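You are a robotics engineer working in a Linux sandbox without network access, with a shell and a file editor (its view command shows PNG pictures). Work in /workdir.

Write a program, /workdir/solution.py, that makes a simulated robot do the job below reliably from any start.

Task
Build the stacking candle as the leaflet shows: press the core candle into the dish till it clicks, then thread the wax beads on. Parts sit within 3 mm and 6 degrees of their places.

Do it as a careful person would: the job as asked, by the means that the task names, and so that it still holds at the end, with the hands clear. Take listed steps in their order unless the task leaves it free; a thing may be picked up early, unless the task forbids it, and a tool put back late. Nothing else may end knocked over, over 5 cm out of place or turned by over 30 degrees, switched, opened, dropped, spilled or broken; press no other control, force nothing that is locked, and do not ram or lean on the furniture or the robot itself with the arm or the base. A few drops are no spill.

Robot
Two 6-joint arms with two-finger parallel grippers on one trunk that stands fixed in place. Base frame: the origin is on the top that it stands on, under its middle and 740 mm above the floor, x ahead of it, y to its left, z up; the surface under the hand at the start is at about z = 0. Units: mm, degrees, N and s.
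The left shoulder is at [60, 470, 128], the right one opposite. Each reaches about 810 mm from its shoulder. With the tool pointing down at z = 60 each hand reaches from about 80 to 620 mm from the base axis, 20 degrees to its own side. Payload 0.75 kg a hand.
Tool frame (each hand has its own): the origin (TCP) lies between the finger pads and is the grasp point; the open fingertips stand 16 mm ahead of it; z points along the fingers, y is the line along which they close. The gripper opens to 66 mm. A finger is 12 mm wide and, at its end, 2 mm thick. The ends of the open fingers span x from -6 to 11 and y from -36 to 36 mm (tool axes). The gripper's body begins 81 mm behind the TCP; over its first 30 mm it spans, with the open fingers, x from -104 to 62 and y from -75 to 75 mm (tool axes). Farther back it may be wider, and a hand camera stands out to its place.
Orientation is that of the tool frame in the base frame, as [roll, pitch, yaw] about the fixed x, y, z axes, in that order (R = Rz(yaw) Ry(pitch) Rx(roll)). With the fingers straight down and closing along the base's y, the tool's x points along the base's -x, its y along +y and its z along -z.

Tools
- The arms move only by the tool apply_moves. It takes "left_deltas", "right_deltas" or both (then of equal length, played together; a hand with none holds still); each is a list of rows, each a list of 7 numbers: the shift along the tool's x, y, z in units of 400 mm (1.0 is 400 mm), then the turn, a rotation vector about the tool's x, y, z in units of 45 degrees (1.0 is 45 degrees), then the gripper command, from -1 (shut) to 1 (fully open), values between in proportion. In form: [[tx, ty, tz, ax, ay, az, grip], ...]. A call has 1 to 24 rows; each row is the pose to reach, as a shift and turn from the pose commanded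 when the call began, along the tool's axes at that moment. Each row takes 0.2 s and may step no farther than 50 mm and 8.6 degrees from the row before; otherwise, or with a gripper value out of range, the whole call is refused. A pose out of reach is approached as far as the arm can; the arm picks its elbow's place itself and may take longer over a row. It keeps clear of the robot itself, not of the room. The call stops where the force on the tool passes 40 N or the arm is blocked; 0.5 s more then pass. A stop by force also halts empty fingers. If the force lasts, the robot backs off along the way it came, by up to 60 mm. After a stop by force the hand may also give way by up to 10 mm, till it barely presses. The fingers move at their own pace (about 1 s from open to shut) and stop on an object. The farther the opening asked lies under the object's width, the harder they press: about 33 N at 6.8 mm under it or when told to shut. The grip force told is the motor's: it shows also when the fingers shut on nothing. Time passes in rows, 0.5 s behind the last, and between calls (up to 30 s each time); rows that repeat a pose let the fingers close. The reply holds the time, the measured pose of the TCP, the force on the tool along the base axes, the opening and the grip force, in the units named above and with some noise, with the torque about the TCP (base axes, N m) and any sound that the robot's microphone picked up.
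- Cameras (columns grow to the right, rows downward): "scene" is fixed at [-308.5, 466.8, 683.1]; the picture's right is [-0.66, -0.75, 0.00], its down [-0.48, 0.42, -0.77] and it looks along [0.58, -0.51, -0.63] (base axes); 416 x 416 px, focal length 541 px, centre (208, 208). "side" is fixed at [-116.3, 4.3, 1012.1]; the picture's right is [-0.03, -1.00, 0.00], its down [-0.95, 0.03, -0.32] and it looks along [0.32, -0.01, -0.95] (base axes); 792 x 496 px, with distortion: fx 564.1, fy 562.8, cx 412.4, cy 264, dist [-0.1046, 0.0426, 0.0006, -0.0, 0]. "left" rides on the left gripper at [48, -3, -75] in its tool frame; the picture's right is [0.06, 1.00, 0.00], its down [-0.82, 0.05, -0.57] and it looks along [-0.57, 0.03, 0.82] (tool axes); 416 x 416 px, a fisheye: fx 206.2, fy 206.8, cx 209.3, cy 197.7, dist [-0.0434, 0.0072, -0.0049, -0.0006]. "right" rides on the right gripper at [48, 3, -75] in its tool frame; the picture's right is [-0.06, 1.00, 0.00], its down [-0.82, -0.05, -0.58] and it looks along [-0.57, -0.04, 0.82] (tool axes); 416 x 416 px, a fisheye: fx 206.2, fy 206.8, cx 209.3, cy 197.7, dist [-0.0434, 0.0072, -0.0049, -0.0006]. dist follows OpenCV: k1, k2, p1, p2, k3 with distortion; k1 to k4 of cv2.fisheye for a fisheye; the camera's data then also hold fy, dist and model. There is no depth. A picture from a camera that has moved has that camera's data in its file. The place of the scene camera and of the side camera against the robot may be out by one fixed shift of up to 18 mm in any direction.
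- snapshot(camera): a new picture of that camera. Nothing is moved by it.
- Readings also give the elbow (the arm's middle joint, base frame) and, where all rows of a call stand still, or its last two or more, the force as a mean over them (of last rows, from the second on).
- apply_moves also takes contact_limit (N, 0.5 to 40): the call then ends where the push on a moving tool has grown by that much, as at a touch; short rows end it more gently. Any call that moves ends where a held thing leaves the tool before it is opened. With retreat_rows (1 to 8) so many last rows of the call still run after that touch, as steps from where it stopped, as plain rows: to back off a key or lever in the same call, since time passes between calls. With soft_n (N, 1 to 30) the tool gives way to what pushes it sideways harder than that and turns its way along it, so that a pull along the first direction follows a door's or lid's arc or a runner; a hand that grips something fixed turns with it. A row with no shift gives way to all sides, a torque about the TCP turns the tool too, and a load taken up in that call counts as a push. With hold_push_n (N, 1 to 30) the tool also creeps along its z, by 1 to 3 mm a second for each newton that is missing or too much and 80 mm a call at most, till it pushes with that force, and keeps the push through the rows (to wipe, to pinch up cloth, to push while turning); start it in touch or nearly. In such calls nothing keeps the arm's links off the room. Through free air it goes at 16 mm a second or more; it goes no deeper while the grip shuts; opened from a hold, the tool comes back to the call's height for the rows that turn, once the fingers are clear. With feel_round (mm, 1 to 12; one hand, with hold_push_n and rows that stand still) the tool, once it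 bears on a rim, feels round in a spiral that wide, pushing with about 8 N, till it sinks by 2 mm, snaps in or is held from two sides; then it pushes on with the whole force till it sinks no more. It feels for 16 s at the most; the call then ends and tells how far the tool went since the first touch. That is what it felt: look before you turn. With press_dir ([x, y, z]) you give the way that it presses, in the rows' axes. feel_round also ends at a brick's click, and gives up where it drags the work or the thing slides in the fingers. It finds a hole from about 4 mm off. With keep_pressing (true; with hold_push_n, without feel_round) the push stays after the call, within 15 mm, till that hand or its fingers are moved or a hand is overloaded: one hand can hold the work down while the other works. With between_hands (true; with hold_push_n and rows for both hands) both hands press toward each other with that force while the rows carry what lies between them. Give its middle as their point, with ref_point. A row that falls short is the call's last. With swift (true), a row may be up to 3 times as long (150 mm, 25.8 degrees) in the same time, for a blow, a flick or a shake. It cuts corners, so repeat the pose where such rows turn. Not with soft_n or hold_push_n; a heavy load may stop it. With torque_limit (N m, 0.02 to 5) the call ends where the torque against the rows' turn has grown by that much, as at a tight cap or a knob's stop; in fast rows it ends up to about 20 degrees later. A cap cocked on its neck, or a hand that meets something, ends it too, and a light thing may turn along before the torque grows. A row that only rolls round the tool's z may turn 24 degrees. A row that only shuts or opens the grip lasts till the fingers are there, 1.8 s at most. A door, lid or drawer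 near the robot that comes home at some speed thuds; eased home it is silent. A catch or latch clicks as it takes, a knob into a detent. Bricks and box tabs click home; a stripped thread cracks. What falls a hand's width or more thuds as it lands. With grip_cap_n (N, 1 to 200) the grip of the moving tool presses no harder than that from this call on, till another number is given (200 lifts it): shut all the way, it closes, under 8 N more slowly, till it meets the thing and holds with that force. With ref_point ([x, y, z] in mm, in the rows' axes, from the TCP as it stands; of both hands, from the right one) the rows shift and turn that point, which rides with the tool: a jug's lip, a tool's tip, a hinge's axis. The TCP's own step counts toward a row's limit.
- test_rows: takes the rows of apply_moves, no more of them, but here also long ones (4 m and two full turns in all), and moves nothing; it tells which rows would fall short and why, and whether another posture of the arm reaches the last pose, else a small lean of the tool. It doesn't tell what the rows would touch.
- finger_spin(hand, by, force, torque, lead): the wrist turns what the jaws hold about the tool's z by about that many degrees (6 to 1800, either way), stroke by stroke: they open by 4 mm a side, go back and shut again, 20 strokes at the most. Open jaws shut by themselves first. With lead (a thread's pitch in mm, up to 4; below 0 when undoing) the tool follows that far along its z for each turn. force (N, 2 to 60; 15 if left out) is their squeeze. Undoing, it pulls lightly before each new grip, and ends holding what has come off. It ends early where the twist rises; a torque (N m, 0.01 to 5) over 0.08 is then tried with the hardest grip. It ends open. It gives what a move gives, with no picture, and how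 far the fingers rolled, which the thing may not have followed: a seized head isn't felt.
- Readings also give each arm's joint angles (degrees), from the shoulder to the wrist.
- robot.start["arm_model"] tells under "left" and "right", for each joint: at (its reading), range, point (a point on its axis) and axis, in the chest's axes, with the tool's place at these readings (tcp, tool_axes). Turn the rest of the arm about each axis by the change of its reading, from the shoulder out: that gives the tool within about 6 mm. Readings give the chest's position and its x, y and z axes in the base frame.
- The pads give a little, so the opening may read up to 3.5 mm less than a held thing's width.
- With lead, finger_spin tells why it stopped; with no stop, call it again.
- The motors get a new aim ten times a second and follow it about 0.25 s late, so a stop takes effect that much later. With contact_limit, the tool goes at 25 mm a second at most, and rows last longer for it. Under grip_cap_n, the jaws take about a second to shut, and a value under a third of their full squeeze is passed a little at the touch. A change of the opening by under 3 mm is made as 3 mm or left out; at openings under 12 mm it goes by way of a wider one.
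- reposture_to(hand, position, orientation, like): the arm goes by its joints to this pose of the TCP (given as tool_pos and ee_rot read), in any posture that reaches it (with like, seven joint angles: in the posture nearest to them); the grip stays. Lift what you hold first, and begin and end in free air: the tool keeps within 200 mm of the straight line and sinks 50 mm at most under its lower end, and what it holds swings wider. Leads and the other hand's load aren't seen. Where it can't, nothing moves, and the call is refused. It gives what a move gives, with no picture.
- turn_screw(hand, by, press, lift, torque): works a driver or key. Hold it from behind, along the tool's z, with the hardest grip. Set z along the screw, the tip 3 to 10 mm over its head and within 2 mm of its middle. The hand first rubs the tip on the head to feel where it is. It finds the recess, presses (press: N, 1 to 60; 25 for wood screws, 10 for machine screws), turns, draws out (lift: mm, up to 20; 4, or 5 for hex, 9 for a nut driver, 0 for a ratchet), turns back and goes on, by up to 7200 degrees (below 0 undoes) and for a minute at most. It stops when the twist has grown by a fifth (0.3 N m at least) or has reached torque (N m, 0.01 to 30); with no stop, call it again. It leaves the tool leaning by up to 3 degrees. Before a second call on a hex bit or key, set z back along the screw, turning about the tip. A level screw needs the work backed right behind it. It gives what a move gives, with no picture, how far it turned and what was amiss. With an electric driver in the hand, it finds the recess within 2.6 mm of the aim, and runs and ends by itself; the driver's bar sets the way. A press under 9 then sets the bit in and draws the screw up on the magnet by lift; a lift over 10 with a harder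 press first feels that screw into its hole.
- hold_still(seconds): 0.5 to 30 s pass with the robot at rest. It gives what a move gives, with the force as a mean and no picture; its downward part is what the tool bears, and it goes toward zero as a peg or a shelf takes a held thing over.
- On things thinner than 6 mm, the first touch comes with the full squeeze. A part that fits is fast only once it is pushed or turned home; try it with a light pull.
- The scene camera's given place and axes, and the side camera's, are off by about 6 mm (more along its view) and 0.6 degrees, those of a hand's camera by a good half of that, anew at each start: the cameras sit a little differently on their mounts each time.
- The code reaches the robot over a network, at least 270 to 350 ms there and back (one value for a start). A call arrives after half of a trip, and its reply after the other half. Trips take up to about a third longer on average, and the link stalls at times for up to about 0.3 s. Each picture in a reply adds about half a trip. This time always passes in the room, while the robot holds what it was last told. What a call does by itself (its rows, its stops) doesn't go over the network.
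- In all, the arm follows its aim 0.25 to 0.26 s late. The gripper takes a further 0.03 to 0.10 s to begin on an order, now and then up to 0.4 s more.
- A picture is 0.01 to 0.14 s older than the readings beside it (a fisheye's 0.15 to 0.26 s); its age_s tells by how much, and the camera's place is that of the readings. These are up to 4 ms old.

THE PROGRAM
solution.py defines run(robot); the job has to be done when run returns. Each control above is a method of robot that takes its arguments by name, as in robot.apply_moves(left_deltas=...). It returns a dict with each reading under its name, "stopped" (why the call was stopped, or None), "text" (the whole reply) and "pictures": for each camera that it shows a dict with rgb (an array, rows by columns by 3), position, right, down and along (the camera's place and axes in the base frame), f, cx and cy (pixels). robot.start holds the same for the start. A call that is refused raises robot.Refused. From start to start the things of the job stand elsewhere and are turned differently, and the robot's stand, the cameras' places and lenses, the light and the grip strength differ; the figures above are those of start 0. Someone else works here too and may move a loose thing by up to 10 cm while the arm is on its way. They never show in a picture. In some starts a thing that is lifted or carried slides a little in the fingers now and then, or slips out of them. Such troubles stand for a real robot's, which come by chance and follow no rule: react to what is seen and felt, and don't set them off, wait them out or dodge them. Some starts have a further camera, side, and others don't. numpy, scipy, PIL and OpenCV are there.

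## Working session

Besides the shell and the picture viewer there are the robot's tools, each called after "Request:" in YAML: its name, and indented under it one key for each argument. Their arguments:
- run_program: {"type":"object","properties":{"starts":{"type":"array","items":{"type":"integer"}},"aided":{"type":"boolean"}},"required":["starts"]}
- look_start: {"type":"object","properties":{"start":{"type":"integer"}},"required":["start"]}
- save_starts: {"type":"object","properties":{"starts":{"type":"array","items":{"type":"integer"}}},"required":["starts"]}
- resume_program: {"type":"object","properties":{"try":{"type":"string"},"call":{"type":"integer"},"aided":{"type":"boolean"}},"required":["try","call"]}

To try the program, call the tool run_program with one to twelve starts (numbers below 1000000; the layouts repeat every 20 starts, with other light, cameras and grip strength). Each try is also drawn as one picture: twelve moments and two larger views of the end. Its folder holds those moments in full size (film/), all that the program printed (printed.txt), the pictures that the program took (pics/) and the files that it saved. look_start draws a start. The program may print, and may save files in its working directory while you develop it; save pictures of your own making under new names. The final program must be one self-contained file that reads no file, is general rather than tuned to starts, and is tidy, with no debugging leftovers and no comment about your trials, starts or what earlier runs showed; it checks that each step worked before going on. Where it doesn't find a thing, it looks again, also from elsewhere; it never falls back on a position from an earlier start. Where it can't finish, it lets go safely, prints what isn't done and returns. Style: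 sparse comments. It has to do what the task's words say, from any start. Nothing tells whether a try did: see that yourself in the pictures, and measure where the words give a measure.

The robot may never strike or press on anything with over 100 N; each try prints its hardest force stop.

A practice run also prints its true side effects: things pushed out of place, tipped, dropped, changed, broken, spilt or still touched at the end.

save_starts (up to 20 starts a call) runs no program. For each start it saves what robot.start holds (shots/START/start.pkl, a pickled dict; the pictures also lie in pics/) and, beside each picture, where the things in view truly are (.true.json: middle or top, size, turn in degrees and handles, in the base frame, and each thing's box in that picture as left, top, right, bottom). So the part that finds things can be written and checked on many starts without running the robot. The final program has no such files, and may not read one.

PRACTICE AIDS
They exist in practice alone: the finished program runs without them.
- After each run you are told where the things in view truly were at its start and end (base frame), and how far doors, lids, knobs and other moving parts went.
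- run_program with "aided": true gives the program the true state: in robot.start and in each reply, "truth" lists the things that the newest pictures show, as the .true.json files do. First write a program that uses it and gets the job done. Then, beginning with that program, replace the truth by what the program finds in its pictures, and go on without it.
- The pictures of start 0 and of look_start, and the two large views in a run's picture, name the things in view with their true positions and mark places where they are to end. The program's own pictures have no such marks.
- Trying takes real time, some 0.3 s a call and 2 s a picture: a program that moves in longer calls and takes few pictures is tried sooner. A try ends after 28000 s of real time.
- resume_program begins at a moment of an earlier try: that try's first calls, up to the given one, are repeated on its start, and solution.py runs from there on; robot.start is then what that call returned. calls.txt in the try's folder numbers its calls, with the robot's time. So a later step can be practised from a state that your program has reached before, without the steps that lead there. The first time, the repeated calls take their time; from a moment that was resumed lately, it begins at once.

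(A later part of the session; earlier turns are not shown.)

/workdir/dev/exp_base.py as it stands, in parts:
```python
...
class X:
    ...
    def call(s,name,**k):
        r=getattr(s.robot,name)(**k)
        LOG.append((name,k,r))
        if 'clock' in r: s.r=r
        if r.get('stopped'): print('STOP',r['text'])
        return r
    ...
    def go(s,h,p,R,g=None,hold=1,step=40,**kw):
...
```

```bash
cd /workdir; cat > dev/util.py <<'EOF'
import pickle, numpy as np, cv2, glob, sys
def load(run):
    return pickle.load(open(glob.glob(f'/workdir/runs/{run}*/log.pkl')[0],'rb'))
def montage(ims,cols=4,out='/tmp/m.png',scale=1,labels=None):
    H=max(i.shape[0] for i in ims); W=max(i.shape[1] for i in ims)
    t=[]
    for k,i in enumerate(ims):
        a=np.zeros((H,W,3),np.uint8); a[:i.shape[0],:i.shape[1]]=i if i.ndim==3 else i[...,None]
        if scale!=1: a=cv2.resize(a,None,fx=scale,fy=scale,interpolation=cv2.INTER_CUBIC if scale>1 else cv2.INTER_AREA)
        if labels: cv2.putText(a,str(labels[k]),(3,14),0,0.5,(255,255,0),1)
        t.append(a)
    while len(t)%cols: t.append(t[0]*0)
    M=np.vstack([np.hstack(t[r:r+cols]) for r in range(0,len(t),cols)])
    cv2.imwrite(out,M[:,:,::-1])
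def show(L,idx,cols=4,scale=1,out='/tmp/m.png',crop=None):
    ims=[];lab=[]
    for i in idx:
        for c,p in L[i][2]['pictures'].items():
            im=p['rgb']
            if crop: im=im[crop[1]:crop[3],crop[0]:crop[2]]
            ims.append(im);lab.append(f'{i} {c}')
    montage(ims,cols,out,scale,lab)
EOF
cd dev; python3 -c "
from util import *
L=load('005')
for i in (60,70,72):
    print(i,[l for l in L[i][2]['text'].split('\n') if not l.startswith(('left_','right_','chest','clock'))])
show(L,[10,12,13,15,16,18,19,21,22,24,25],cols=4)
show(L,[33,35,37,39,41,45,47,49,51,53,57,59],cols=4,out='/tmp/m1.png')
"; head -30 ../runs/005_start0/printed.txt
```

```text
60 ["right hand out of reach, approached as far as the arm can: row 1 (row 1: the arm can't take that pose from this posture; short by 21.0 mm and 7.0 degrees)", "right joints allow a turn about the tool's z of: [150.0, -230.0]"]
70 ["left hand out of reach, approached as far as the arm can: row 1 (row 1: the arm can't take that pose from this posture; short by 14.0 mm and 6.0 degrees)", "left joints allow a turn about the tool's z of: [150.0, -220.0]"]
72 ["left joints allow a turn about the tool's z of: [10.0, -350.0]"]
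1 left [330 300 300] err [ 4.9 -1.3 -6.6] [1.34 1.54 0.29] [-0.7, 0.9, -5.4] [32.1, -4.3, 0.0, 82.5, -0.3, 103.8, 2.3] 66.1 0.0
3 right [ 395 -470  300] err [-2.7 -0.3  0.9] [-0.2  0.2  0.2] [-7.0, 1.0, -5.4] [0.1, -3.4, 0.0, 80.0, -0.2, 103.7, -0.2] 66.1 0.1
5 right [ 300 -150  300] err [-1.4 -1.   0.7] [-0.86 -0.08 -0.2 ] [-5.3, -6.8, -5.6] [53.5, 10.7, 0.0, 62.1, -0.6, 107.9, -6.5] 66.1 0.0
7 left [280 150 300] err [-2.2  0.9  1.9] [0.62 0.13 0.4 ] [-4.3, 7.2, -6.5] [55.8, 8.0, 0.0, 65.7, -0.3, 107.0, -3.9] 66.1 0.1
9 left [260 100 300] err [ 1.1 -2.9 -6.8] [ 1.79  0.65 -0.  ] [4.0, -5.5, 3.9] [57.3, -15.5, 0.0, 106.7, 14.0, 42.3, -19.1] 66.1 0.0
11 right [280 -80 290] err [ 0.1  0.5 -2.8] [-0.7 -0.2  0.3] [-5.4, -9.9, -7.8] [60.8, 22.2, 0.0, 47.6, -0.5, 110.7, 60.3] 66.1 0.1
14 right [270 -40 260] err [-0.9 -2.9 -5.7] [-1.1 -0.   0.3] [-4.4, -11.0, -5.0] [64.1, 27.8, 0.0, 45.2, -0.5, 108.1, 63.6] 66.1 0.1
17 right [270 -40 260] err [-0.7 -1.4 -6.1] [-0.9 -0.   0.3] [-3.1, -5.4, -1.8] [64.1, 28.0, 0.0, 44.7, -0.4, 108.1, 63.6] 0.0 26.3
20 right [270 -40 260] err [-0.6  0.1 -4.6] [-1.   0.1 -0.3] [0.5, 1.6, 1.9] [64.2, 28.7, 0.0, 43.3, -0.4, 109.0, -25.7] 66.1 0.1
23 right [280 -80 290] err [  0.9   3.1 -10.7] [-2.02  0.87  0.35] [3.2, 5.1, 2.9] [56.0, -9.9, 0.0, 103.8, 16.4, 40.5, -22.3] 66.1 0.0
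28 left [260 160 300] err [-2.1  0.6 -0.1] [ 0.63 -0.1  -0.4 ] [-4.0, 6.4, -6.7] [57.6, 3.7, 0.0, 71.6, -0.4, 105.2, -3.0] 66.1 0.1
30 left [260 300 300] err [-1.6 -3.9 -1.7] [ 0.8   0.58 -0.4 ] [4.4, -4.5, 5.4] [41.4, -16.0, 0.0, 93.5, -0.3, 103.6, 11.0] 66.1 0.1
32 right [ 330 -100  260] err [-1.5 -0.3 -1.8] [-0.9 -0.2  0.4] [-6.6, -8.4, -5.7] [54.3, 22.2, 0.0, 53.3, -0.7, 105.1, 53.7] 66.1 0.0
34 right [ 430 -100  150] err [-1.8 -2.1  5.5] [-0.38 -0.    0.36] [0.5, 1.3, 2.9] [50.9, 24.2, 0.0, 72.3, -16.3, 71.5, 54.0] 66.1 0.1
36 right [ 470 -110  110] err [-2.7 -1.7 -3.7] [-0.89  0.2   0.35] [-7.2, -7.2, -1.8] [44.1, 35.1, 0.0, 61.7, -7.6, 76.7, 44.9] 66.1 0.0
38 right [470 -40 160] err [ 1.  -0.5  3.1] [-0.1  -0.4   0.37] [1.0, 0.9, 2.2] [50.2, 52.0, 0.0, 20.5, -11.9, 97.4, 47.2] 66.1 0.1
40 right [ 400 -100  200] err [  1.1   3.8 -17.5] [-1.99  1.05  0.02] [6.7, 7.6, 0.9] [47.8, 33.7, 0.0, 49.0, -0.5, 99.5, 17.6] 66.1 0.1
42 right [300 -60 200] err [  4.   -0.4 -19.3] [-2.53  1.01 -0.39] [7.0, 10.3, 2.9] [59.4, 26.3, 0.0, 61.8, -0.4, 94.6, -0.3] 66.1 0.1
44 right [290  20 130] err [ 0.5 -5.8 -5.4] [-1.43  0.13  0.31] [-5.4, -11.8, -2.1] [64.7, 40.8, 0.0, 47.6, -0.5, 92.9, 4.4] 66.1 0.1
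46 right [290  30  80] err [ 1.  -2.5 -0.5] [-0.68 -0.18  0.3 ] [1.7, 2.2, 2.3] [65.3, 44.1, 0.0, 50.3, -0.5, 86.3, 5.0] 66.1 0.0
48 right [290  30  80] err [-0.4 -2.7 -5.9] [-1.03  0.01  0.3 ] [-0.2, -0.4, 1.0] [65.4, 44.3, 0.0, 50.9, -0.4, 85.8, 5.0] 0.0 25.8
50 right [ 250 -110   80] err [  0.1  -4.7 -10.1] [-2.07  0.61  0.41] [3.1, 6.0, -1.1] [62.0, 16.1, 0.0, 99.6, -0.4, 66.5, 1.8] 32.9 0.2
52 right [ 250 -120   50] err [-0.1 -2.7  0.4] [-1.15  0.2   0.3 ] [1.8, 3.1, 1.7] [61.5, 16.0, 0.0, 104.0, -0.5, 61.2, 1.4] 66.1 0.0
54 right [ 250 -110  200] err [  1.3   0.8 -13.1] [-2.5   0.86  0.41] [0.2, -0.2, -4.2] [62.3, 11.6, 0.0, 82.8, -0.4, 88.2, 1.8] 66.1 0.0
56 right [ 250 -110  150] err [ 0.8 -1.  -9.1] [-2.04  0.25 -0.01] [3.0, 5.7, 0.2] [63.5, -10.5, 0.0, 132.6, -17.6, 10.3, 19.0] 66.1 0.1
58 right [ 250 -120  100] err [ 2.7  1.  17.7] [-0.27 -0.07 -0.23] [-0.6, 1.7, 0.9] [62.2, -8.7, 0.0, 137.3, -48.1, 2.6, 49.5] 66.1 0.1
60 right [ 250 -110  250] err [   1.2   -9.6 -133.6] [ 42.57 -25.07   0.84] [-0.1, -1.6, 0.1] [62.3, -8.7, 0.0, 137.3, -41.4, 2.8, 41.9] 66.1 0.1
62 left [330 220 270] err [-5.3  1.8  1. ] [0.78 0.35 0.2 ] [-5.5, 5.3, -4.8] [43.3, 1.8, 0.0, 79.6, -0.3, 99.4, -1.5] 66.1 0.0
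64 left [375 178 250] err [-6.3  1.4 -0.9] [ 0.71  0.28 -0.  ] [-7.6, 6.0, -4.4] [43.4, 13.8, 0.0, 67.8, -0.3, 99.1, -1.6] 66.1 0.1
66 left [330 222 220] err [ 1.9 -0.9 -2.9] [1.18 0.8  0.  ] [4.8, -4.0, 2.3] [40.9, -24.7, 0.0, 129.4, 6.5, 26.9, -8.8] 66.1 0.1
```

View /tmp/m.png

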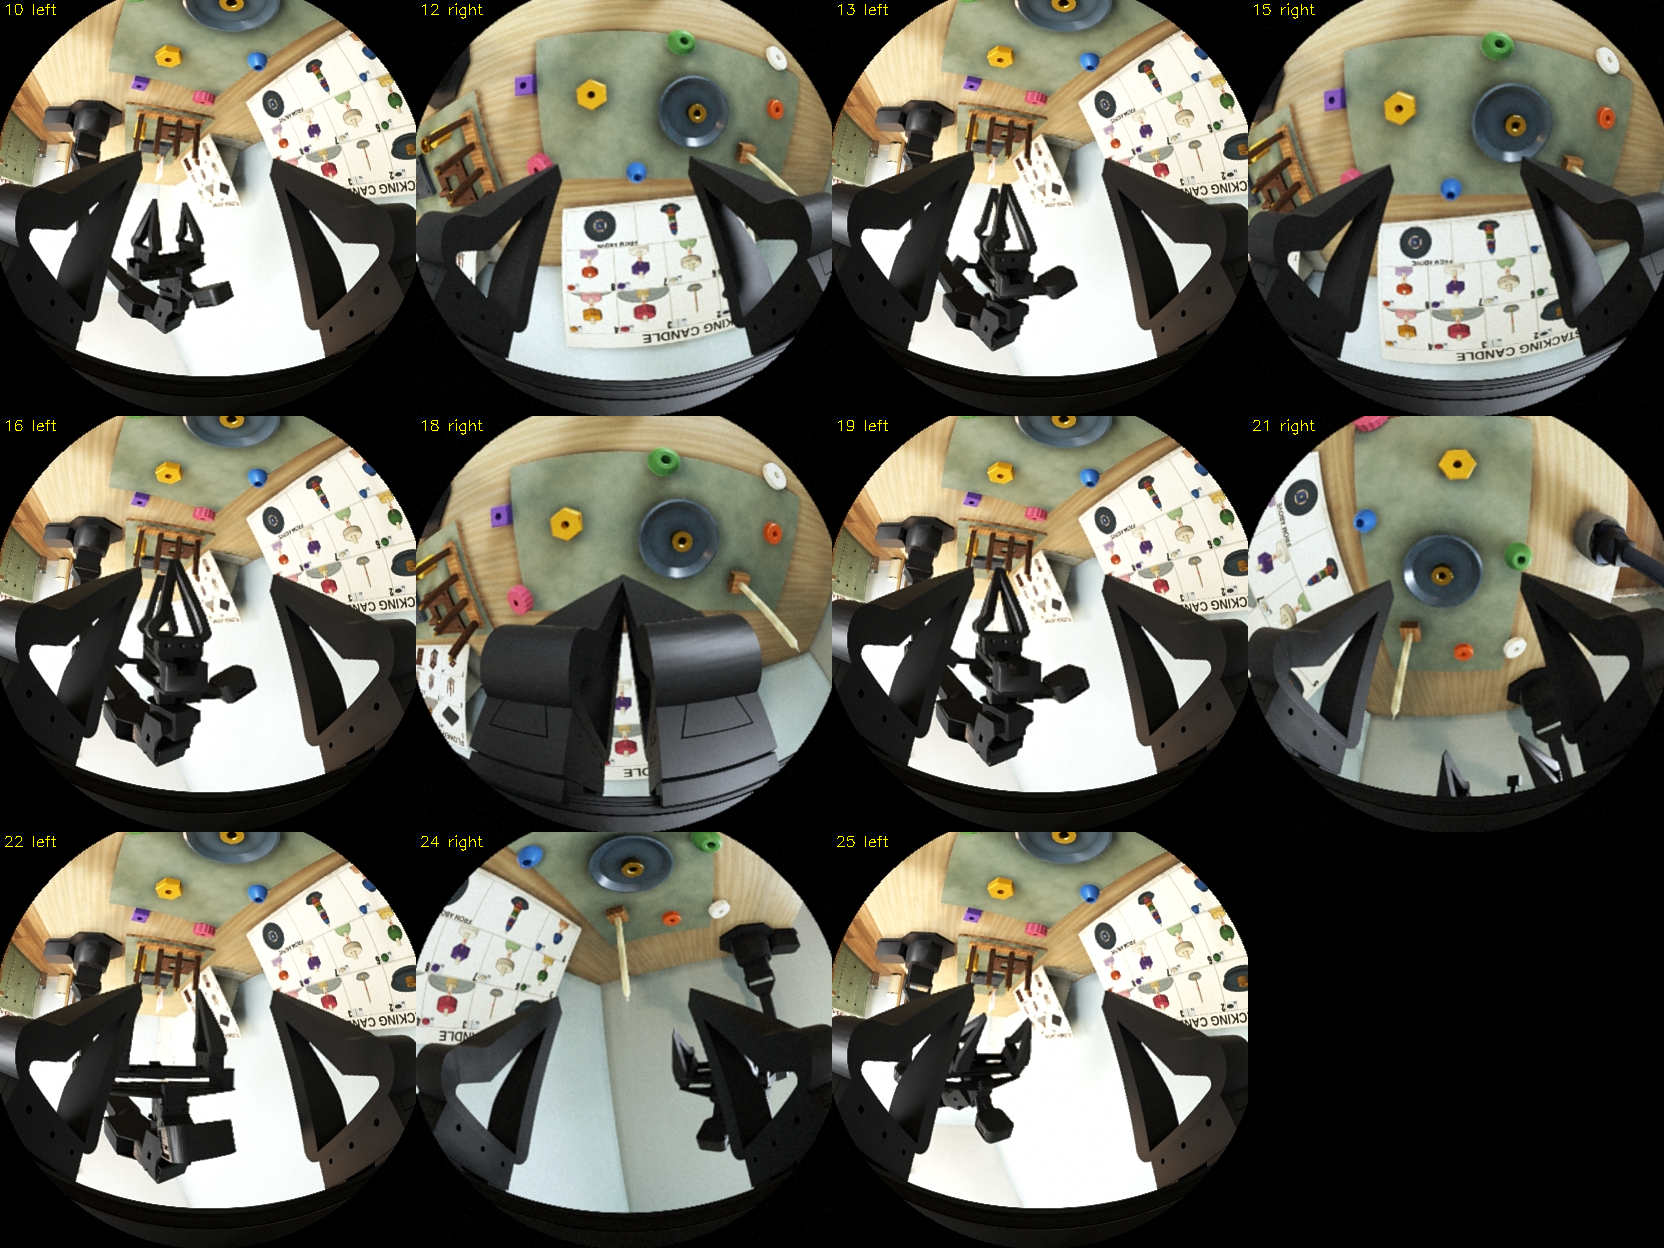

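View /tmp/m1.png

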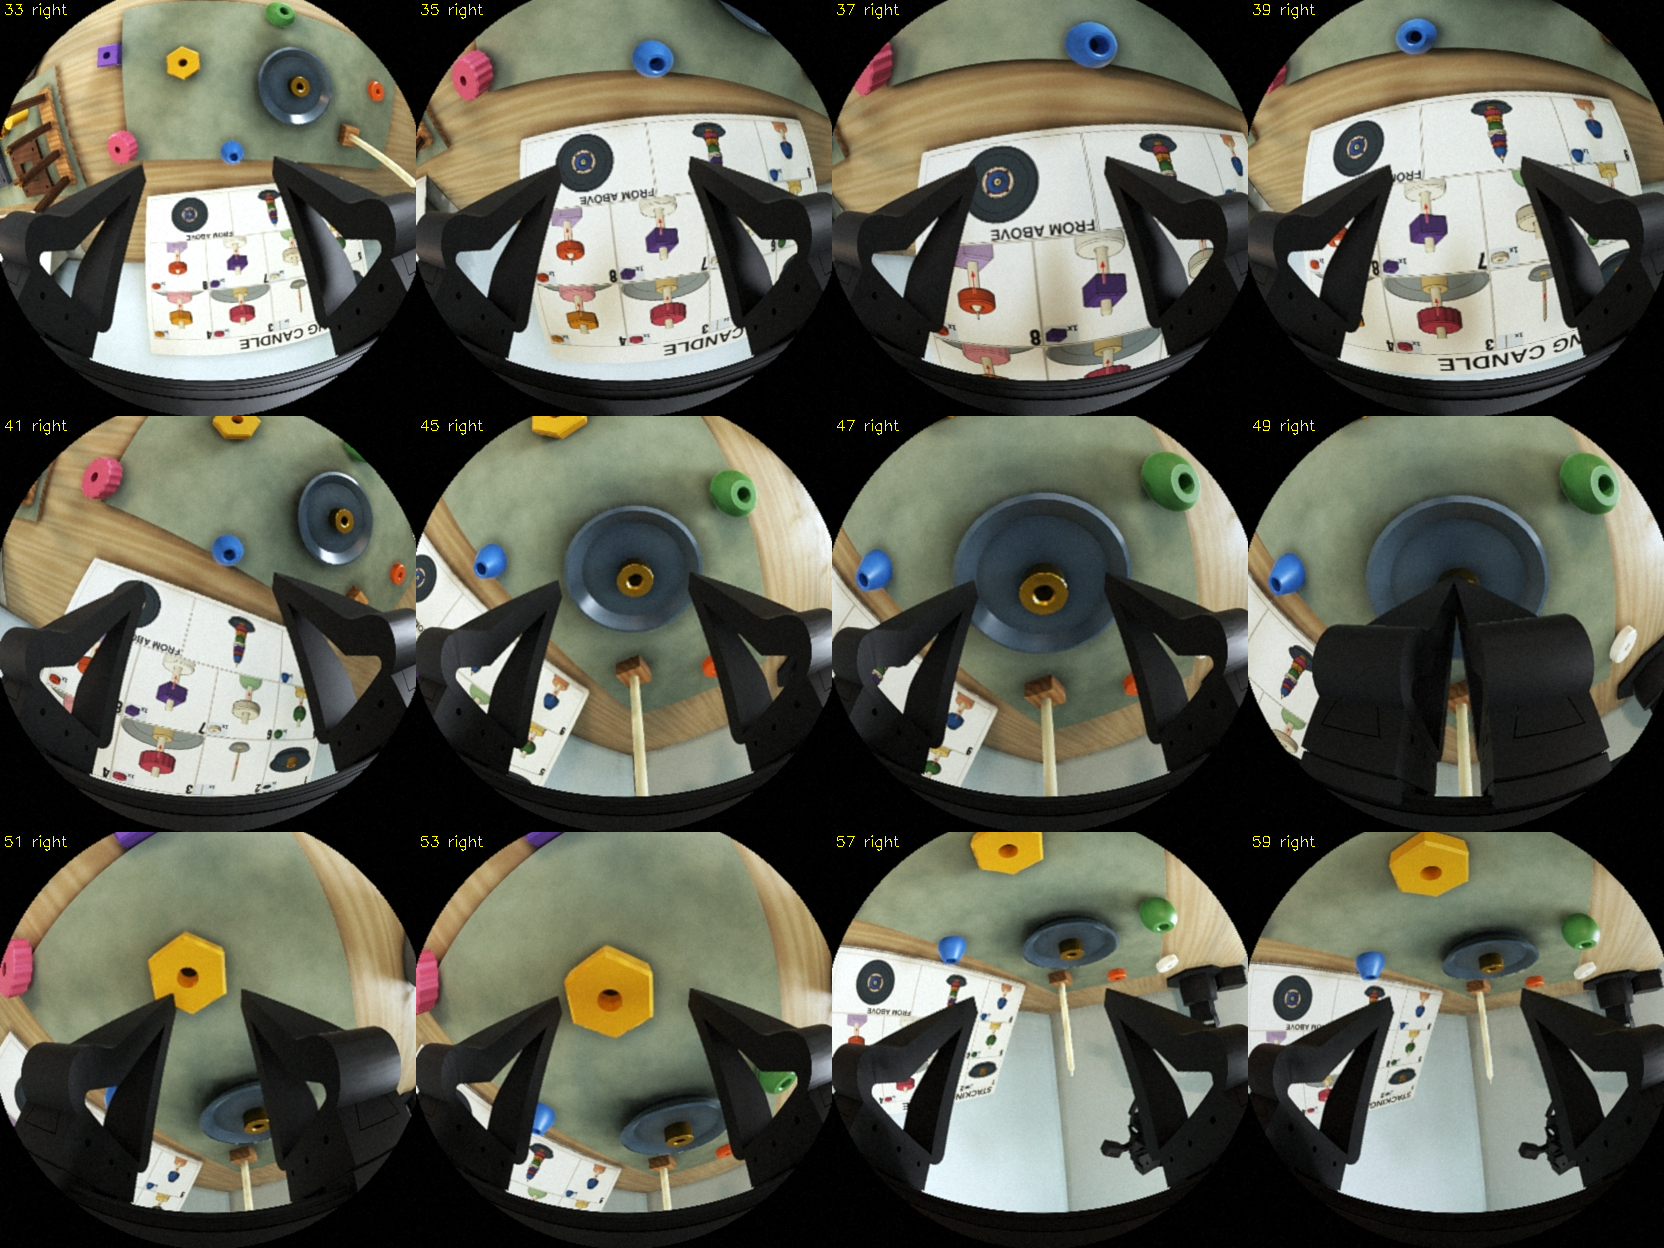

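```bash
cd /workdir/dev; python3 -c "
from util import *
L=load('005')
def g(i,c,box,gam=1,rot=True):
    im=L[i][2]['pictures'][c]['rgb'][box[1]:box[3],box[0]:box[2]]
    im=(255*(im/255.)**gam).astype(np.uint8)
    im=cv2.resize(im,(520,520),interpolation=cv2.INTER_CUBIC)
    return im[::-1,::-1].copy() if rot else im
ims=[g(16,'left',(70,130,290,350),.45),g(22,'left',(70,140,290,360),.45),g(26,'scene',(60,0,300,240),.45,False),g(37,'right',(120,135,215,230)),g(39,'right',(60,100,160,200)),g(47,'right',(170,135,255,220),.7,False)]
montage(ims,3)
"
```

```text
(no output)
```

View /tmp/m.png

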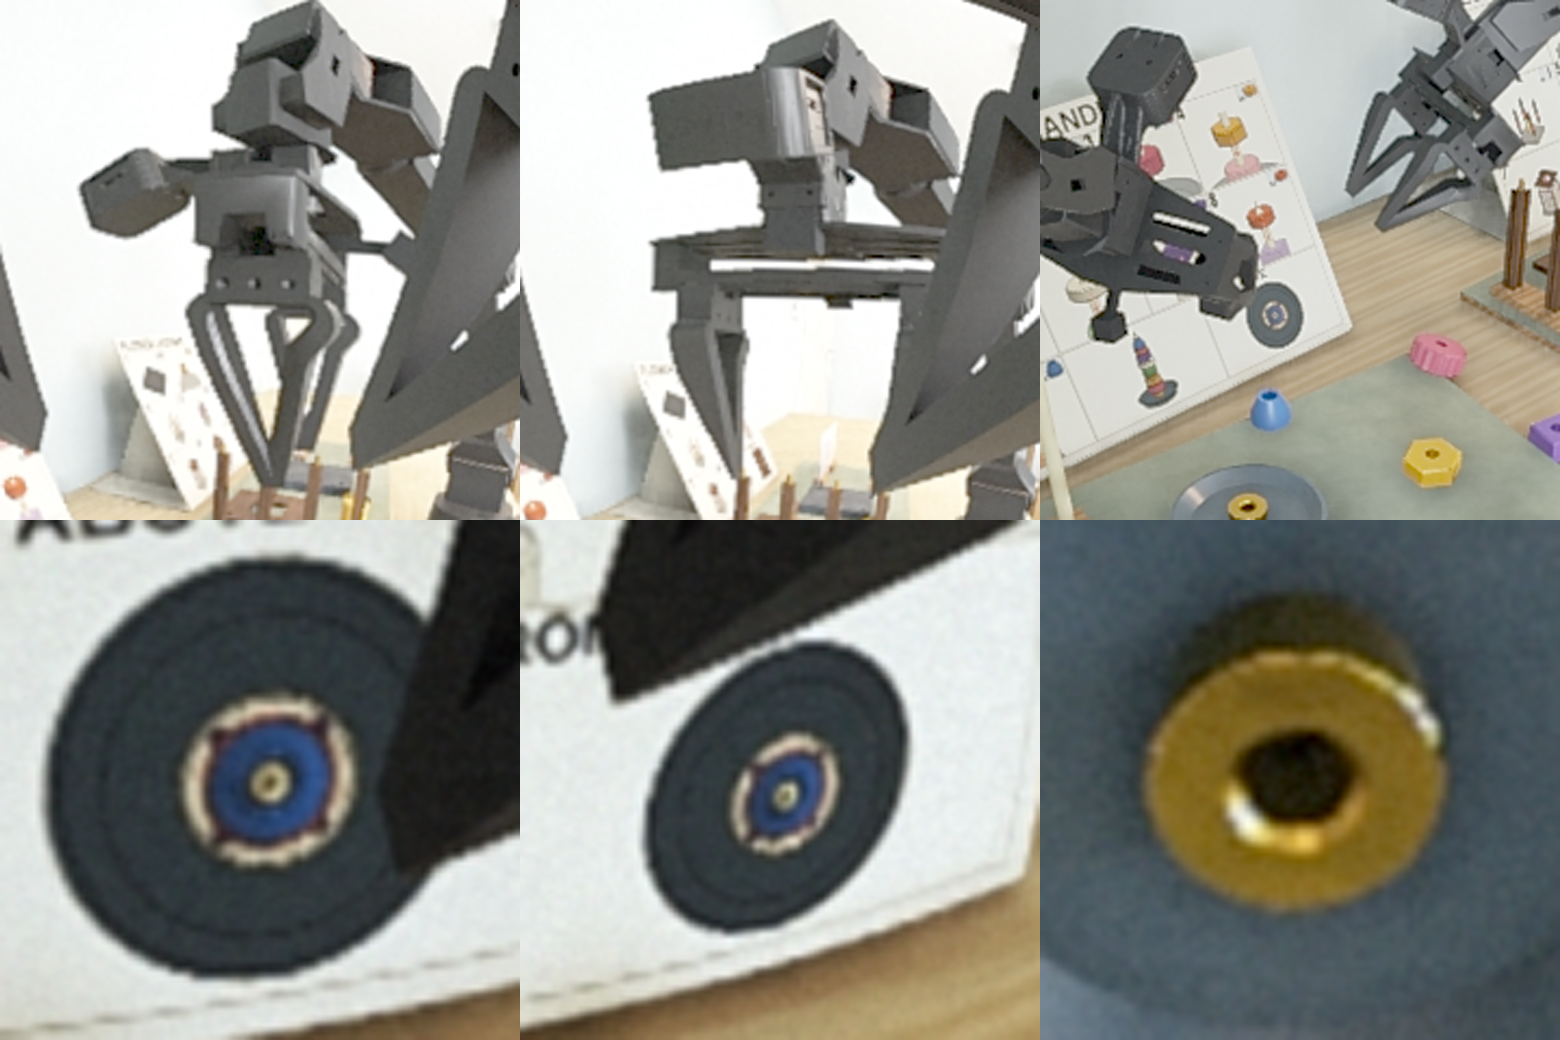

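```bash
cd /workdir/dev; cat > colstat.py <<'EOF'
from util import *
import json
rows={}
tiles=[]
for s in range(40):
    d=pickle.load(open(f'/workdir/shots/{s}/start.pkl','rb'))
    for c in ('side','scene','left','right'):
        if c not in d['pictures']: print('no',c,s); continue
        im=d['pictures'][c]['rgb']
        for t in json.load(open(f'/workdir/shots/{s}/pics/000_{c}.true.json'))['things']:
            if 'board' in t['name'] or 'leaflet' in t['name']: rows.setdefault(t['name'],set()).add((s%20,tuple(t['centre']),tuple(t['size']),t['yaw']))
for k,v in rows.items(): print(k,sorted(v))
ims=[];lab=[]
for s in range(0,40,2):
    d=pickle.load(open(f'/workdir/shots/{s}/start.pkl','rb'))
    c='right' if s%4==0 else 'left'
    ims.append(d['pictures'][c]['rgb']); lab.append(f'{s}{c}')
montage(ims,5,labels=lab,scale=0.8)
EOF
python3 colstat.py
```

```text
stacking candle work board [(0, (296.0, 50.0, 17.0), (550.0, 280.0, 33.0), -97.0), (1, (300.0, -41.0, 17.0), (550.0, 280.0, 33.0), -89.0), (2, (355.0, -31.0, 17.0), (550.0, 280.0, 33.0), -90.0), (4, (284.0, 12.0, 17.0), (550.0, 280.0, 33.0), -84.0), (5, (276.0, -50.0, 17.0), (550.0, 280.0, 33.0), -93.0), (8, (296.0, 41.0, 17.0), (550.0, 280.0, 33.0), -93.0), (9, (261.0, -33.0, 17.0), (550.0, 280.0, 33.0), -88.0), (13, (287.0, -46.0, 17.0), (550.0, 280.0, 33.0), -95.0), (14, (288.0, 2.0, 17.0), (550.0, 280.0, 33.0), -92.0), (15, (268.0, 34.0, 17.0), (550.0, 280.0, 33.0), -99.0), (16, (307.0, -46.0, 17.0), (550.0, 280.0, 33.0), -86.0), (17, (334.0, -31.0, 17.0), (550.0, 280.0, 33.0), -94.0), (18, (298.0, -51.0, 17.0), (550.0, 280.0, 33.0), -86.0), (19, (337.0, -51.0, 17.0), (550.0, 280.0, 33.0), -90.0)]
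stacking candle leaflet [(0, (582.0, -20.0, 133.0), (420.0, 193.0, 265.0), -90.0), (1, (569.0, 56.0, 133.0), (420.0, 193.0, 265.0), -92.0), (2, (630.0, -29.0, 133.0), (420.0, 193.0, 265.0), -90.0), (4, (578.0, -15.0, 133.0), (420.0, 193.0, 265.0), -89.0), (5, (575.0, -23.0, 133.0), (420.0, 193.0, 265.0), -89.0), (8, (575.0, 7.0, 133.0), (420.0, 193.0, 265.0), -88.0), (9, (565.0, 52.0, 133.0), (420.0, 193.0, 265.0), -86.0), (13, (572.0, -34.0, 133.0), (420.0, 193.0, 265.0), -92.0), (14, (578.0, 48.0, 133.0), (420.0, 193.0, 265.0), -88.0), (15, (585.0, -1.0, 133.0), (420.0, 193.0, 265.0), -90.0), (16, (582.0, -20.0, 133.0), (420.0, 193.0, 265.0), -90.0), (17, (612.0, 72.0, 133.0), (420.0, 193.0, 265.0), -92.0), (18, (582.0, -20.0, 133.0), (420.0, 193.0, 265.0), -90.0), (19, (618.0, -28.0, 133.0), (420.0, 193.0, 265.0), -90.0)]
```

View /tmp/m.png

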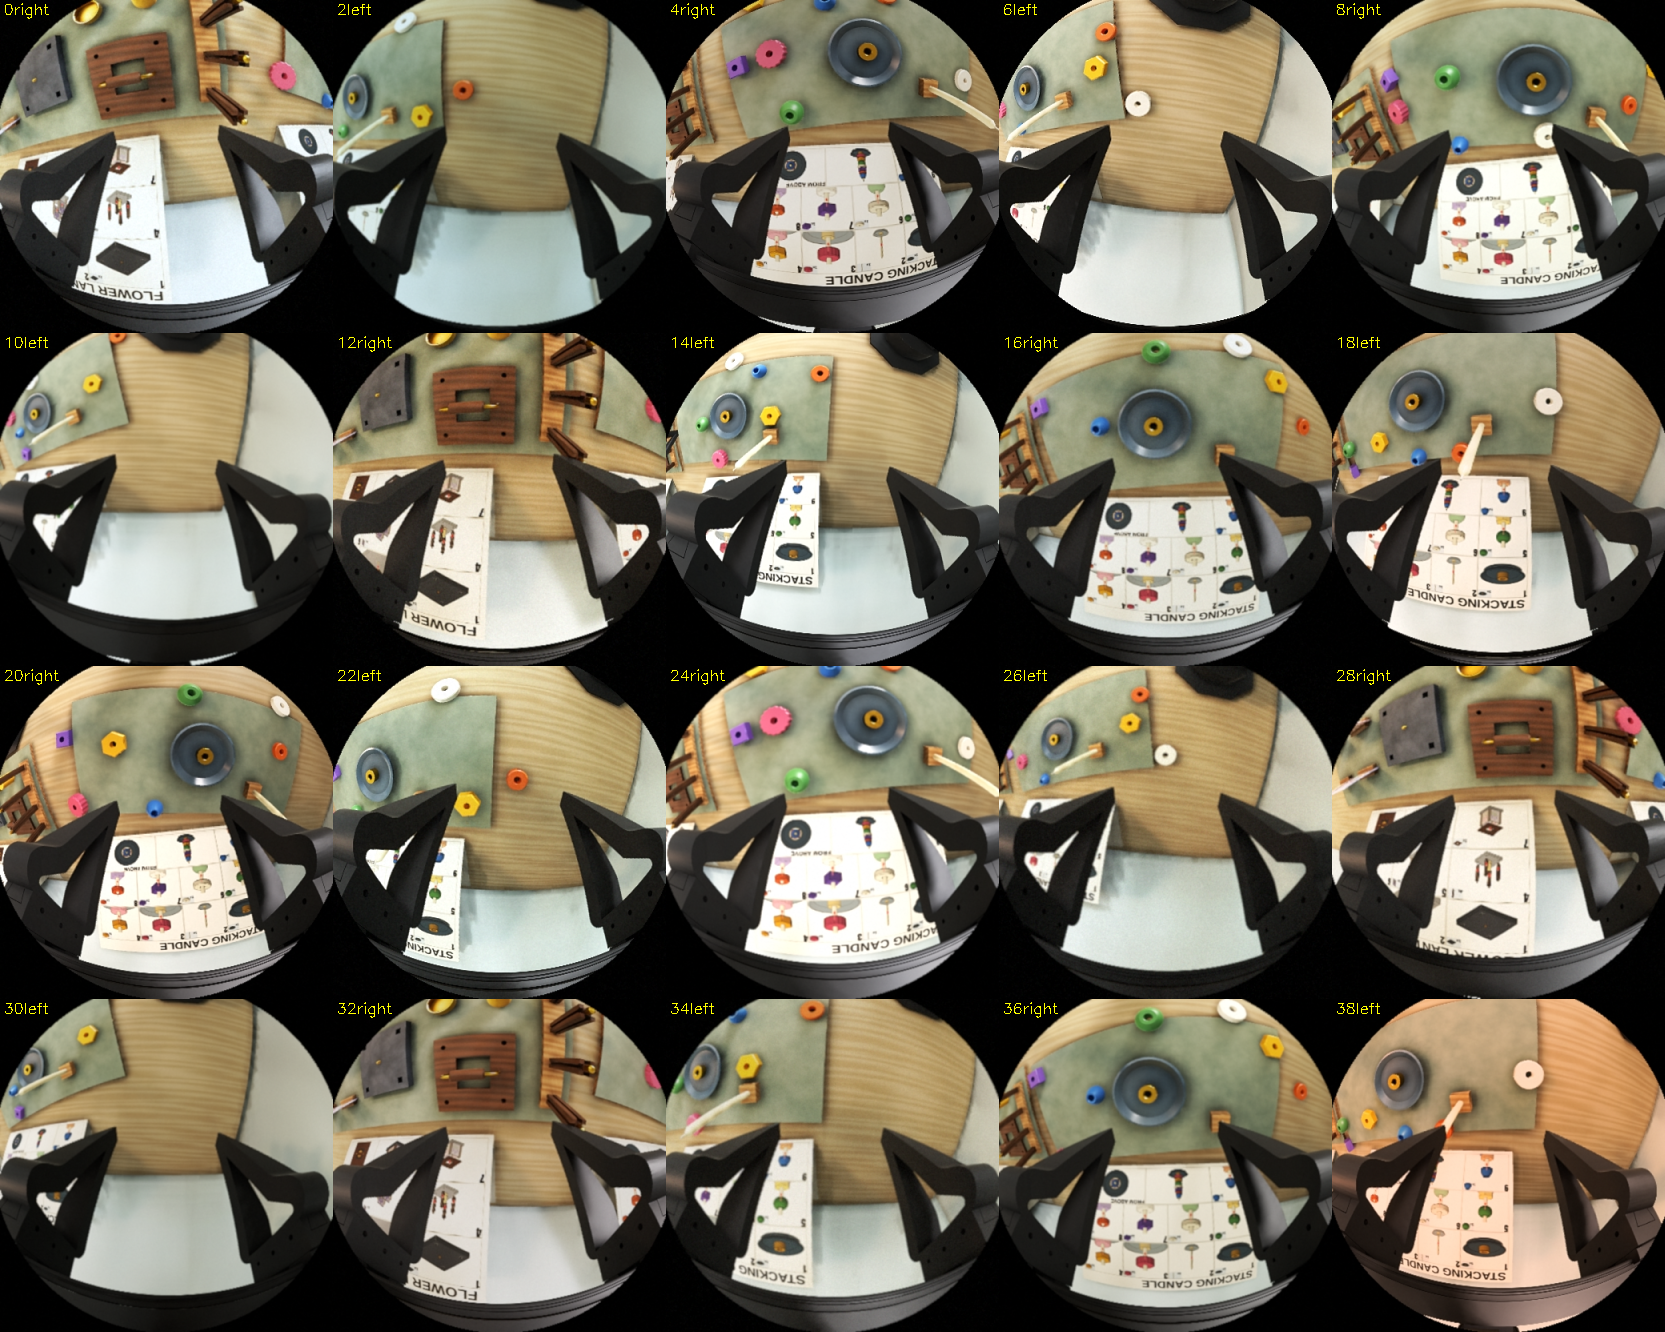

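```bash
cd /workdir/dev; cat > kin.py <<'EOF'
import numpy as np
from scipy.spatial.transform import Rotation as Rot
def rot(w): return Rot.from_rotvec(w,degrees=True).as_matrix()
def rx(a):
    c,s=np.cos(np.radians(a)),np.sin(np.radians(a)); return np.array([[1,0,0],[0,c,-s],[0,s,c]])
def ry(a):
    c,s=np.cos(np.radians(a)),np.sin(np.radians(a)); return np.array([[c,0,s],[0,1,0],[-s,0,c]])
def rz(a):
    c,s=np.cos(np.radians(a)),np.sin(np.radians(a)); return np.array([[c,-s,0],[s,c,0],[0,0,1]])
def ori(az,tilt,roll=0): return rz(az)@ry(-tilt)@np.diag([-1.,1,-1])@rz(roll)
def pose(r,h): return np.array(r[h+'_tool_pos'],float), Rot.from_euler('xyz',r[h+'_ee_rot'],degrees=True).as_matrix()
U,F,T,BEND=305.86,300.0,199.74,11.227
SG={'left':np.array([-1,1,1,-1,1,-1.]),'right':np.ones(6)}
SH={'left':np.array([60,470,128.]),'right':np.array([60,-470,128.])}
def jq(r,h): return np.delete(np.array(r[h+'_joint angles']),2)*SG[h]
TOOL=np.array([[0,0,1],[0,1,0],[-1,0,0.]])
def fk(h,q,full=False):
    A=rz(q[0]); e=SH[h]+A@ry(q[1]+BEND)@[0,0,U]
    B=A@ry(q[1]+q[2]-90); w=e+B[:,0]*F
    C=B@rx(q[3]); D=C@ry(q[4]); R=D@rx(q[5])@TOOL
    p=w+R[:,2]*T
    if full: return p,R,np.array([SH[h],SH[h],e,w,w,w]),np.array([[0,0,1],A[:,1],A[:,1],B[:,0],C[:,1],D[:,0]])
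    return p,R
def ik(h,p,R):
    w=p-R[:,2]*T-SH[h]; r=np.hypot(w[0],w[1]); d=np.linalg.norm(w)
    if d>=U+F-1e-3 or d<20: return None
    q0=np.degrees(np.arctan2(w[1],w[0])); el=np.degrees(np.arctan2(w[2],r))
    a=np.degrees(np.arccos((U*U+d*d-F*F)/(2*U*d))); b=np.degrees(np.arccos((F*F+d*d-U*U)/(2*F*d)))
    q1=90-el-a-BEND; q2=b-el+90-q1
    M=(rz(q0)@ry(q1+q2-90)).T@R@TOOL.T
    return np.array([q0,q1,q2,*np.degrees([np.arctan2(M[1,0],-M[2,0]),np.arccos(np.clip(M[0,0],-1,1)),np.arctan2(M[0,1],M[0,2])])])
EOF
cat > t1.py <<'EOF'
from util import *; from kin import *
np.set_printoptions(precision=2,suppress=True,linewidth=200)
L=load('005')
cmd={h:(pose(L[0][2],h)[0],ori(0,0)) for h in ('left','right')}
qp={h:ik(h,*cmd[h]) for h in cmd}
for i,(n,k,r) in enumerate(L[:58]):
    if n!='apply_moves': continue
    h='left' if 'left_deltas' in k else 'right'
    row=np.array(k[h+'_deltas'][-1]); p0,R0=cmd[h]
    cmd[h]=(p0+R0@row[:3]*400,R0@rot(row[3:6]*45))
    p,R=pose(r,h); q=ik(h,p,R); qc=ik(h,*cmd[h])
    print(i,h[0],'ikchk',np.abs(q-jq(r,h)).max().round(2),'dq',np.round(qc-qp[h]),'q-qc',q-qc)
    qp[h]=qc
for s in range(0,12):
    d=pickle.load(open(f'/workdir/shots/{s}/start.pkl','rb'))
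    for h in ('left','right'):
        p,R=pose(d,h); c=d['pictures'][h]; Rc=np.array([c['right'],c['down'],c['along']]).T
        print(s,h[0],R.T@(c['position']-p),Rot.from_matrix(R.T@Rc).as_euler('xyz',degrees=True),d['arm_model'][h]['point'][1],d['chest position'],end=' | ')
    print()
EOF
python3 t1.py
```

```text
1 l ikchk 0.09 dq [-11.  -2.  -9.   0.  11.  19.] q-qc [ 0.07  2.   -0.91  0.32  0.92 -0.15]
3 r ikchk 0.09 dq [  0.   1. -20.   0.  19.   0.] q-qc [ 0.07 -0.35  0.22 -0.21  0.33 -0.18]
5 r ikchk 0.09 dq [ 53.  14. -17.   0.   4.  -7.] q-qc [ 0.36  0.18 -0.39 -0.6   0.85  0.38]
7 l ikchk 0.1 dq [-23.  14. -17.   0.   3.   7.] q-qc [-0.32  0.13 -0.55  0.25  1.01 -0.64]
9 l ikchk 0.19 dq [ -1. -25.  41. -15. -65.  16.] q-qc [-0.34  1.37 -0.91  1.2   1.25 -1.04]
11 r ikchk 0.05 dq [  7.  11. -15.   0.   4.  67.] q-qc [ 0.25  0.36 -0.   -0.55  0.15 -0.24]
14 r ikchk 0.1 dq [ 3.  6. -4.  0. -2.  3.] q-qc [ 0.15 -0.46  1.92 -0.51 -0.48 -0.31]
17 r ikchk 0.23 dq [0. 0. 0. 0. 0. 0.] q-qc [ 0.17 -0.24  1.63 -0.42 -0.58 -0.26]
20 r ikchk 0.09 dq [  0.   0.   0.   0.   0. -90.] q-qc [ 0.21  0.53  0.03 -0.36  0.38  0.4 ]
23 r ikchk 0.24 dq [ -8. -40.  61.  17. -69.   3.] q-qc [ 0.2   1.6  -0.67 -0.71  1.22  0.38]
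28 l ikchk 0.11 dq [ -0.  21. -36.  15.  64. -17.] q-qc [-0.45  0.    0.02  0.44  0.46  0.06]
30 l ikchk 0.08 dq [ 17. -21.  22.   0.  -2. -13.] q-qc [-1.04  0.79 -0.38  0.23  0.55 -0.58]
32 r ikchk 0.1 dq [ -2.  34. -51. -17.  65.  77.] q-qc [ 0.43  0.14  0.14 -0.72  0.33 -0.15]
34 r ikchk 0.11 dq [ -3.   3.  19. -16. -34.   1.] q-qc [ 0.07 -0.6  -0.1  -0.09  0.88 -0.56]
36 r ikchk 0.08 dq [ -7.  10. -12.   9.   6. -10.] q-qc [ 0.25 -0.06  0.8  -0.5   0.01 -0.04]
38 r ikchk 0.47 dq [  6.  16. -39.  -4.  20.   3.] q-qc [-0.01  0.21 -0.95 -0.31  0.45 -0.58]
40 r ikchk 0.14 dq [ -3. -20.  28.  12.   2. -30.] q-qc [ 0.42  2.58 -1.02 -0.57  0.61  0.32]
42 r ikchk 0.06 dq [ 12.  -7.  12.  -0.  -5. -18.] q-qc [-0.27  2.44 -0.17 -0.41  0.44  0.1 ]
44 r ikchk 0.09 dq [  5.  17. -16.  -0.  -1.   5.] q-qc [-0.13 -0.18  1.37 -0.5   0.16 -0.45]
46 r ikchk 0.18 dq [ 0.  3.  4. -0. -7.  0.] q-qc [-0.04  0.02  0.06 -0.46  0.46 -0.31]
48 r ikchk 0.1 dq [0. 0. 0. 0. 0. 0.] q-qc [ 0.07  0.34  0.51 -0.42  0.09 -0.2 ]
50 r ikchk 0.14 dq [ -3. -29.  49.   0. -20.  -3.] q-qc [-0.11  1.37  0.11 -0.48  0.64 -0.32]
52 r ikchk 0.07 dq [-1.  1.  5.  0. -6. -1.] q-qc [ 0.02  0.2  -0.39 -0.43  1.3  -0.08]
54 r ikchk 0.16 dq [  1.  -6. -21.  -0.  27.   1.] q-qc [ 0.09  2.22 -0.5  -0.42  0.9  -0.29]
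56 r ikchk 0.6 dq [  1. -21.  49. -17. -78.  17.] q-qc [ 0.09  1.2  -0.28 -1.21  1.1   0.69]
0 l [ 47.26  -2.88 -76.11] [-35.03   0.04  86.58] [60.0, 470.0, 0.0] [0.0, 0.1, 127.9] | 0 r [ 47.17   2.63 -74.11] [-35.1   -0.03  93.4 ] [60.0, -470.0, 0.0] [0.0, 0.1, 127.9] | 
1 l [ 48.96  -2.87 -75.98] [-35.17  -0.04  86.6 ] [60.0, 470.0, 0.0] [-0.0, 0.1, 127.9] | 1 r [ 48.24   3.25 -74.13] [-35.2    0.05  93.46] [60.0, -470.0, 0.0] [-0.0, 0.1, 127.9] | 
2 l [ 48.57  -2.25 -76.48] [-35.21  -0.08  86.54] [60.0, 470.0, 0.0] [0.0, -0.0, 128.1] | 2 r [ 47.64   3.28 -74.53] [-35.16  -0.09  93.43] [60.0, -470.0, 0.0] [0.0, -0.0, 128.1] | 
3 l [ 47.03  -2.3  -76.29] [-35.03   0.1   86.57] [60.0, 470.0, 0.0] [0.1, 0.0, 127.8] | 3 r [ 47.54   2.66 -74.19] [-35.01   0.07  93.41] [60.0, -470.0, 0.0] [0.1, 0.0, 127.8] | 
4 l [ 48.5   -2.07 -76.06] [-35.07   0.02  86.61] [60.0, 470.0, 0.0] [0.0, -0.1, 128.1] | 4 r [ 47.62   3.42 -74.21] [-35.07  -0.04  93.43] [60.0, -470.0, 0.0] [0.0, -0.1, 128.1] | 
5 l [ 47.2   -2.4  -76.57] [-35.12   0.03  86.49] [60.0, 470.0, 0.0] [-0.0, 0.0, 128.1] | 5 r [ 47.6    2.89 -73.9 ] [-35.17   0.02  93.36] [60.0, -470.0, 0.0] [-0.0, 0.0, 128.1] | 
6 l [ 48.36  -3.8  -75.68] [-35.13   0.03  86.48] [60.0, 470.0, 0.0] [0.0, 0.0, 128.0] | 6 r [ 48.94   2.79 -72.28] [-35.11   0.04  93.35] [60.0, -470.0, 0.0] [0.0, 0.0, 128.0] | 
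7 l [ 47.73  -3.44 -75.78] [-35.17   0.03  86.61] [60.0, 470.0, 0.0] [-0.0, 0.2, 128.1] | 7 r [ 47.26   2.98 -73.19] [-35.12   0.06  93.47] [60.0, -470.0, 0.0] [-0.0, 0.2, 128.1] | 
8 l [ 49.01  -2.95 -76.16] [-35.16   0.02  86.54] [60.0, 470.0, 0.0] [0.1, -0.2, 128.1] | 8 r [ 48.01   3.19 -74.2 ] [-35.09  -0.01  93.38] [60.0, -470.0, 0.0] [0.1, -0.2, 128.1] | 
9 l [ 47.53  -2.94 -75.9 ] [-35.08  -0.05  86.61] [60.0, 470.0, 0.0] [0.1, -0.0, 128.0] | 9 r [ 48.11   2.64 -74.41] [-35.11  -0.07  93.49] [60.0, -470.0, 0.0] [0.1, -0.0, 128.0] | 
10 l [ 48.1   -3.63 -76.36] [-35.14  -0.09  86.53] [60.0, 470.0, 0.0] [0.1, -0.2, 128.1] | 10 r [ 48.37   2.64 -74.6 ] [-35.18  -0.01  93.39] [60.0, -470.0, 0.0] [0.1, -0.2, 128.1] | 
11 l [ 46.81  -3.22 -76.67] [-35.09  -0.    86.7 ] [60.0, 470.0, 0.0] [-0.1, 0.1, 128.1] | 11 r [ 47.67   2.31 -73.9 ] [-35.11   0.    93.54] [60.0, -470.0, 0.0] [-0.1, 0.1, 128.1] | 
```

```bash
cd /workdir; cat dev/exp_base.py > solution.py; cat >> solution.py <<'EOF'
def main(x):
    h='right'
    x.go(h,[395,-470,300],ori(0,0))
    x.go(h,[280,-100,300],ori(60,30))
    R=ori(65,30)
    P=np.array([296,30,250.])
    x.go(h,P,R,hold=0)
    def hold(t):
        r=x.call('hold_still',seconds=t); p,R1=pose(r,h)
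        print('   hold',t,np.round(p-x.cmd[h][0],1),np.round(Rot.from_matrix(R1@x.cmd[h][1].T).as_rotvec(degrees=True),2),r[h+'_ft_force'])
    for t in (.5,.5,1,2,4,8): hold(t)
    for ax in range(3):
        for d in (1,2,3,4,6,8,6,4,3,2,1,0):
            x.go(h,P+np.eye(3)[ax]*d,R,hold=0)
        hold(2)
    for z in range(1,16): x.go(h,P-[0,0,10*z],R,hold=0,step=5)
    hold(2)
    x.go(h,P,R,hold=0); hold(1); hold(1)
    x.go(h,P-[0,0,50],R,hold=0,step=3)
    x.go(h,P-[0,0,100],R,hold=5,step=3)
    x.go(h,P-[0,0,150],R,hold=0,step=10,contact_limit=8)
    x.go(h,P,R,hold=10)
    for i in range(4): x.go(h,P,R,hold=5)
    for i in range(3): x.go(h,P+[0,0,.1*i],R,hold=5)
    x.go(h,P-[0,0,100],R,hold=10)
    for i in range(4): x.go(h,P-[0,0,100],R,hold=5)
EOF
```

```text
(no output)
```

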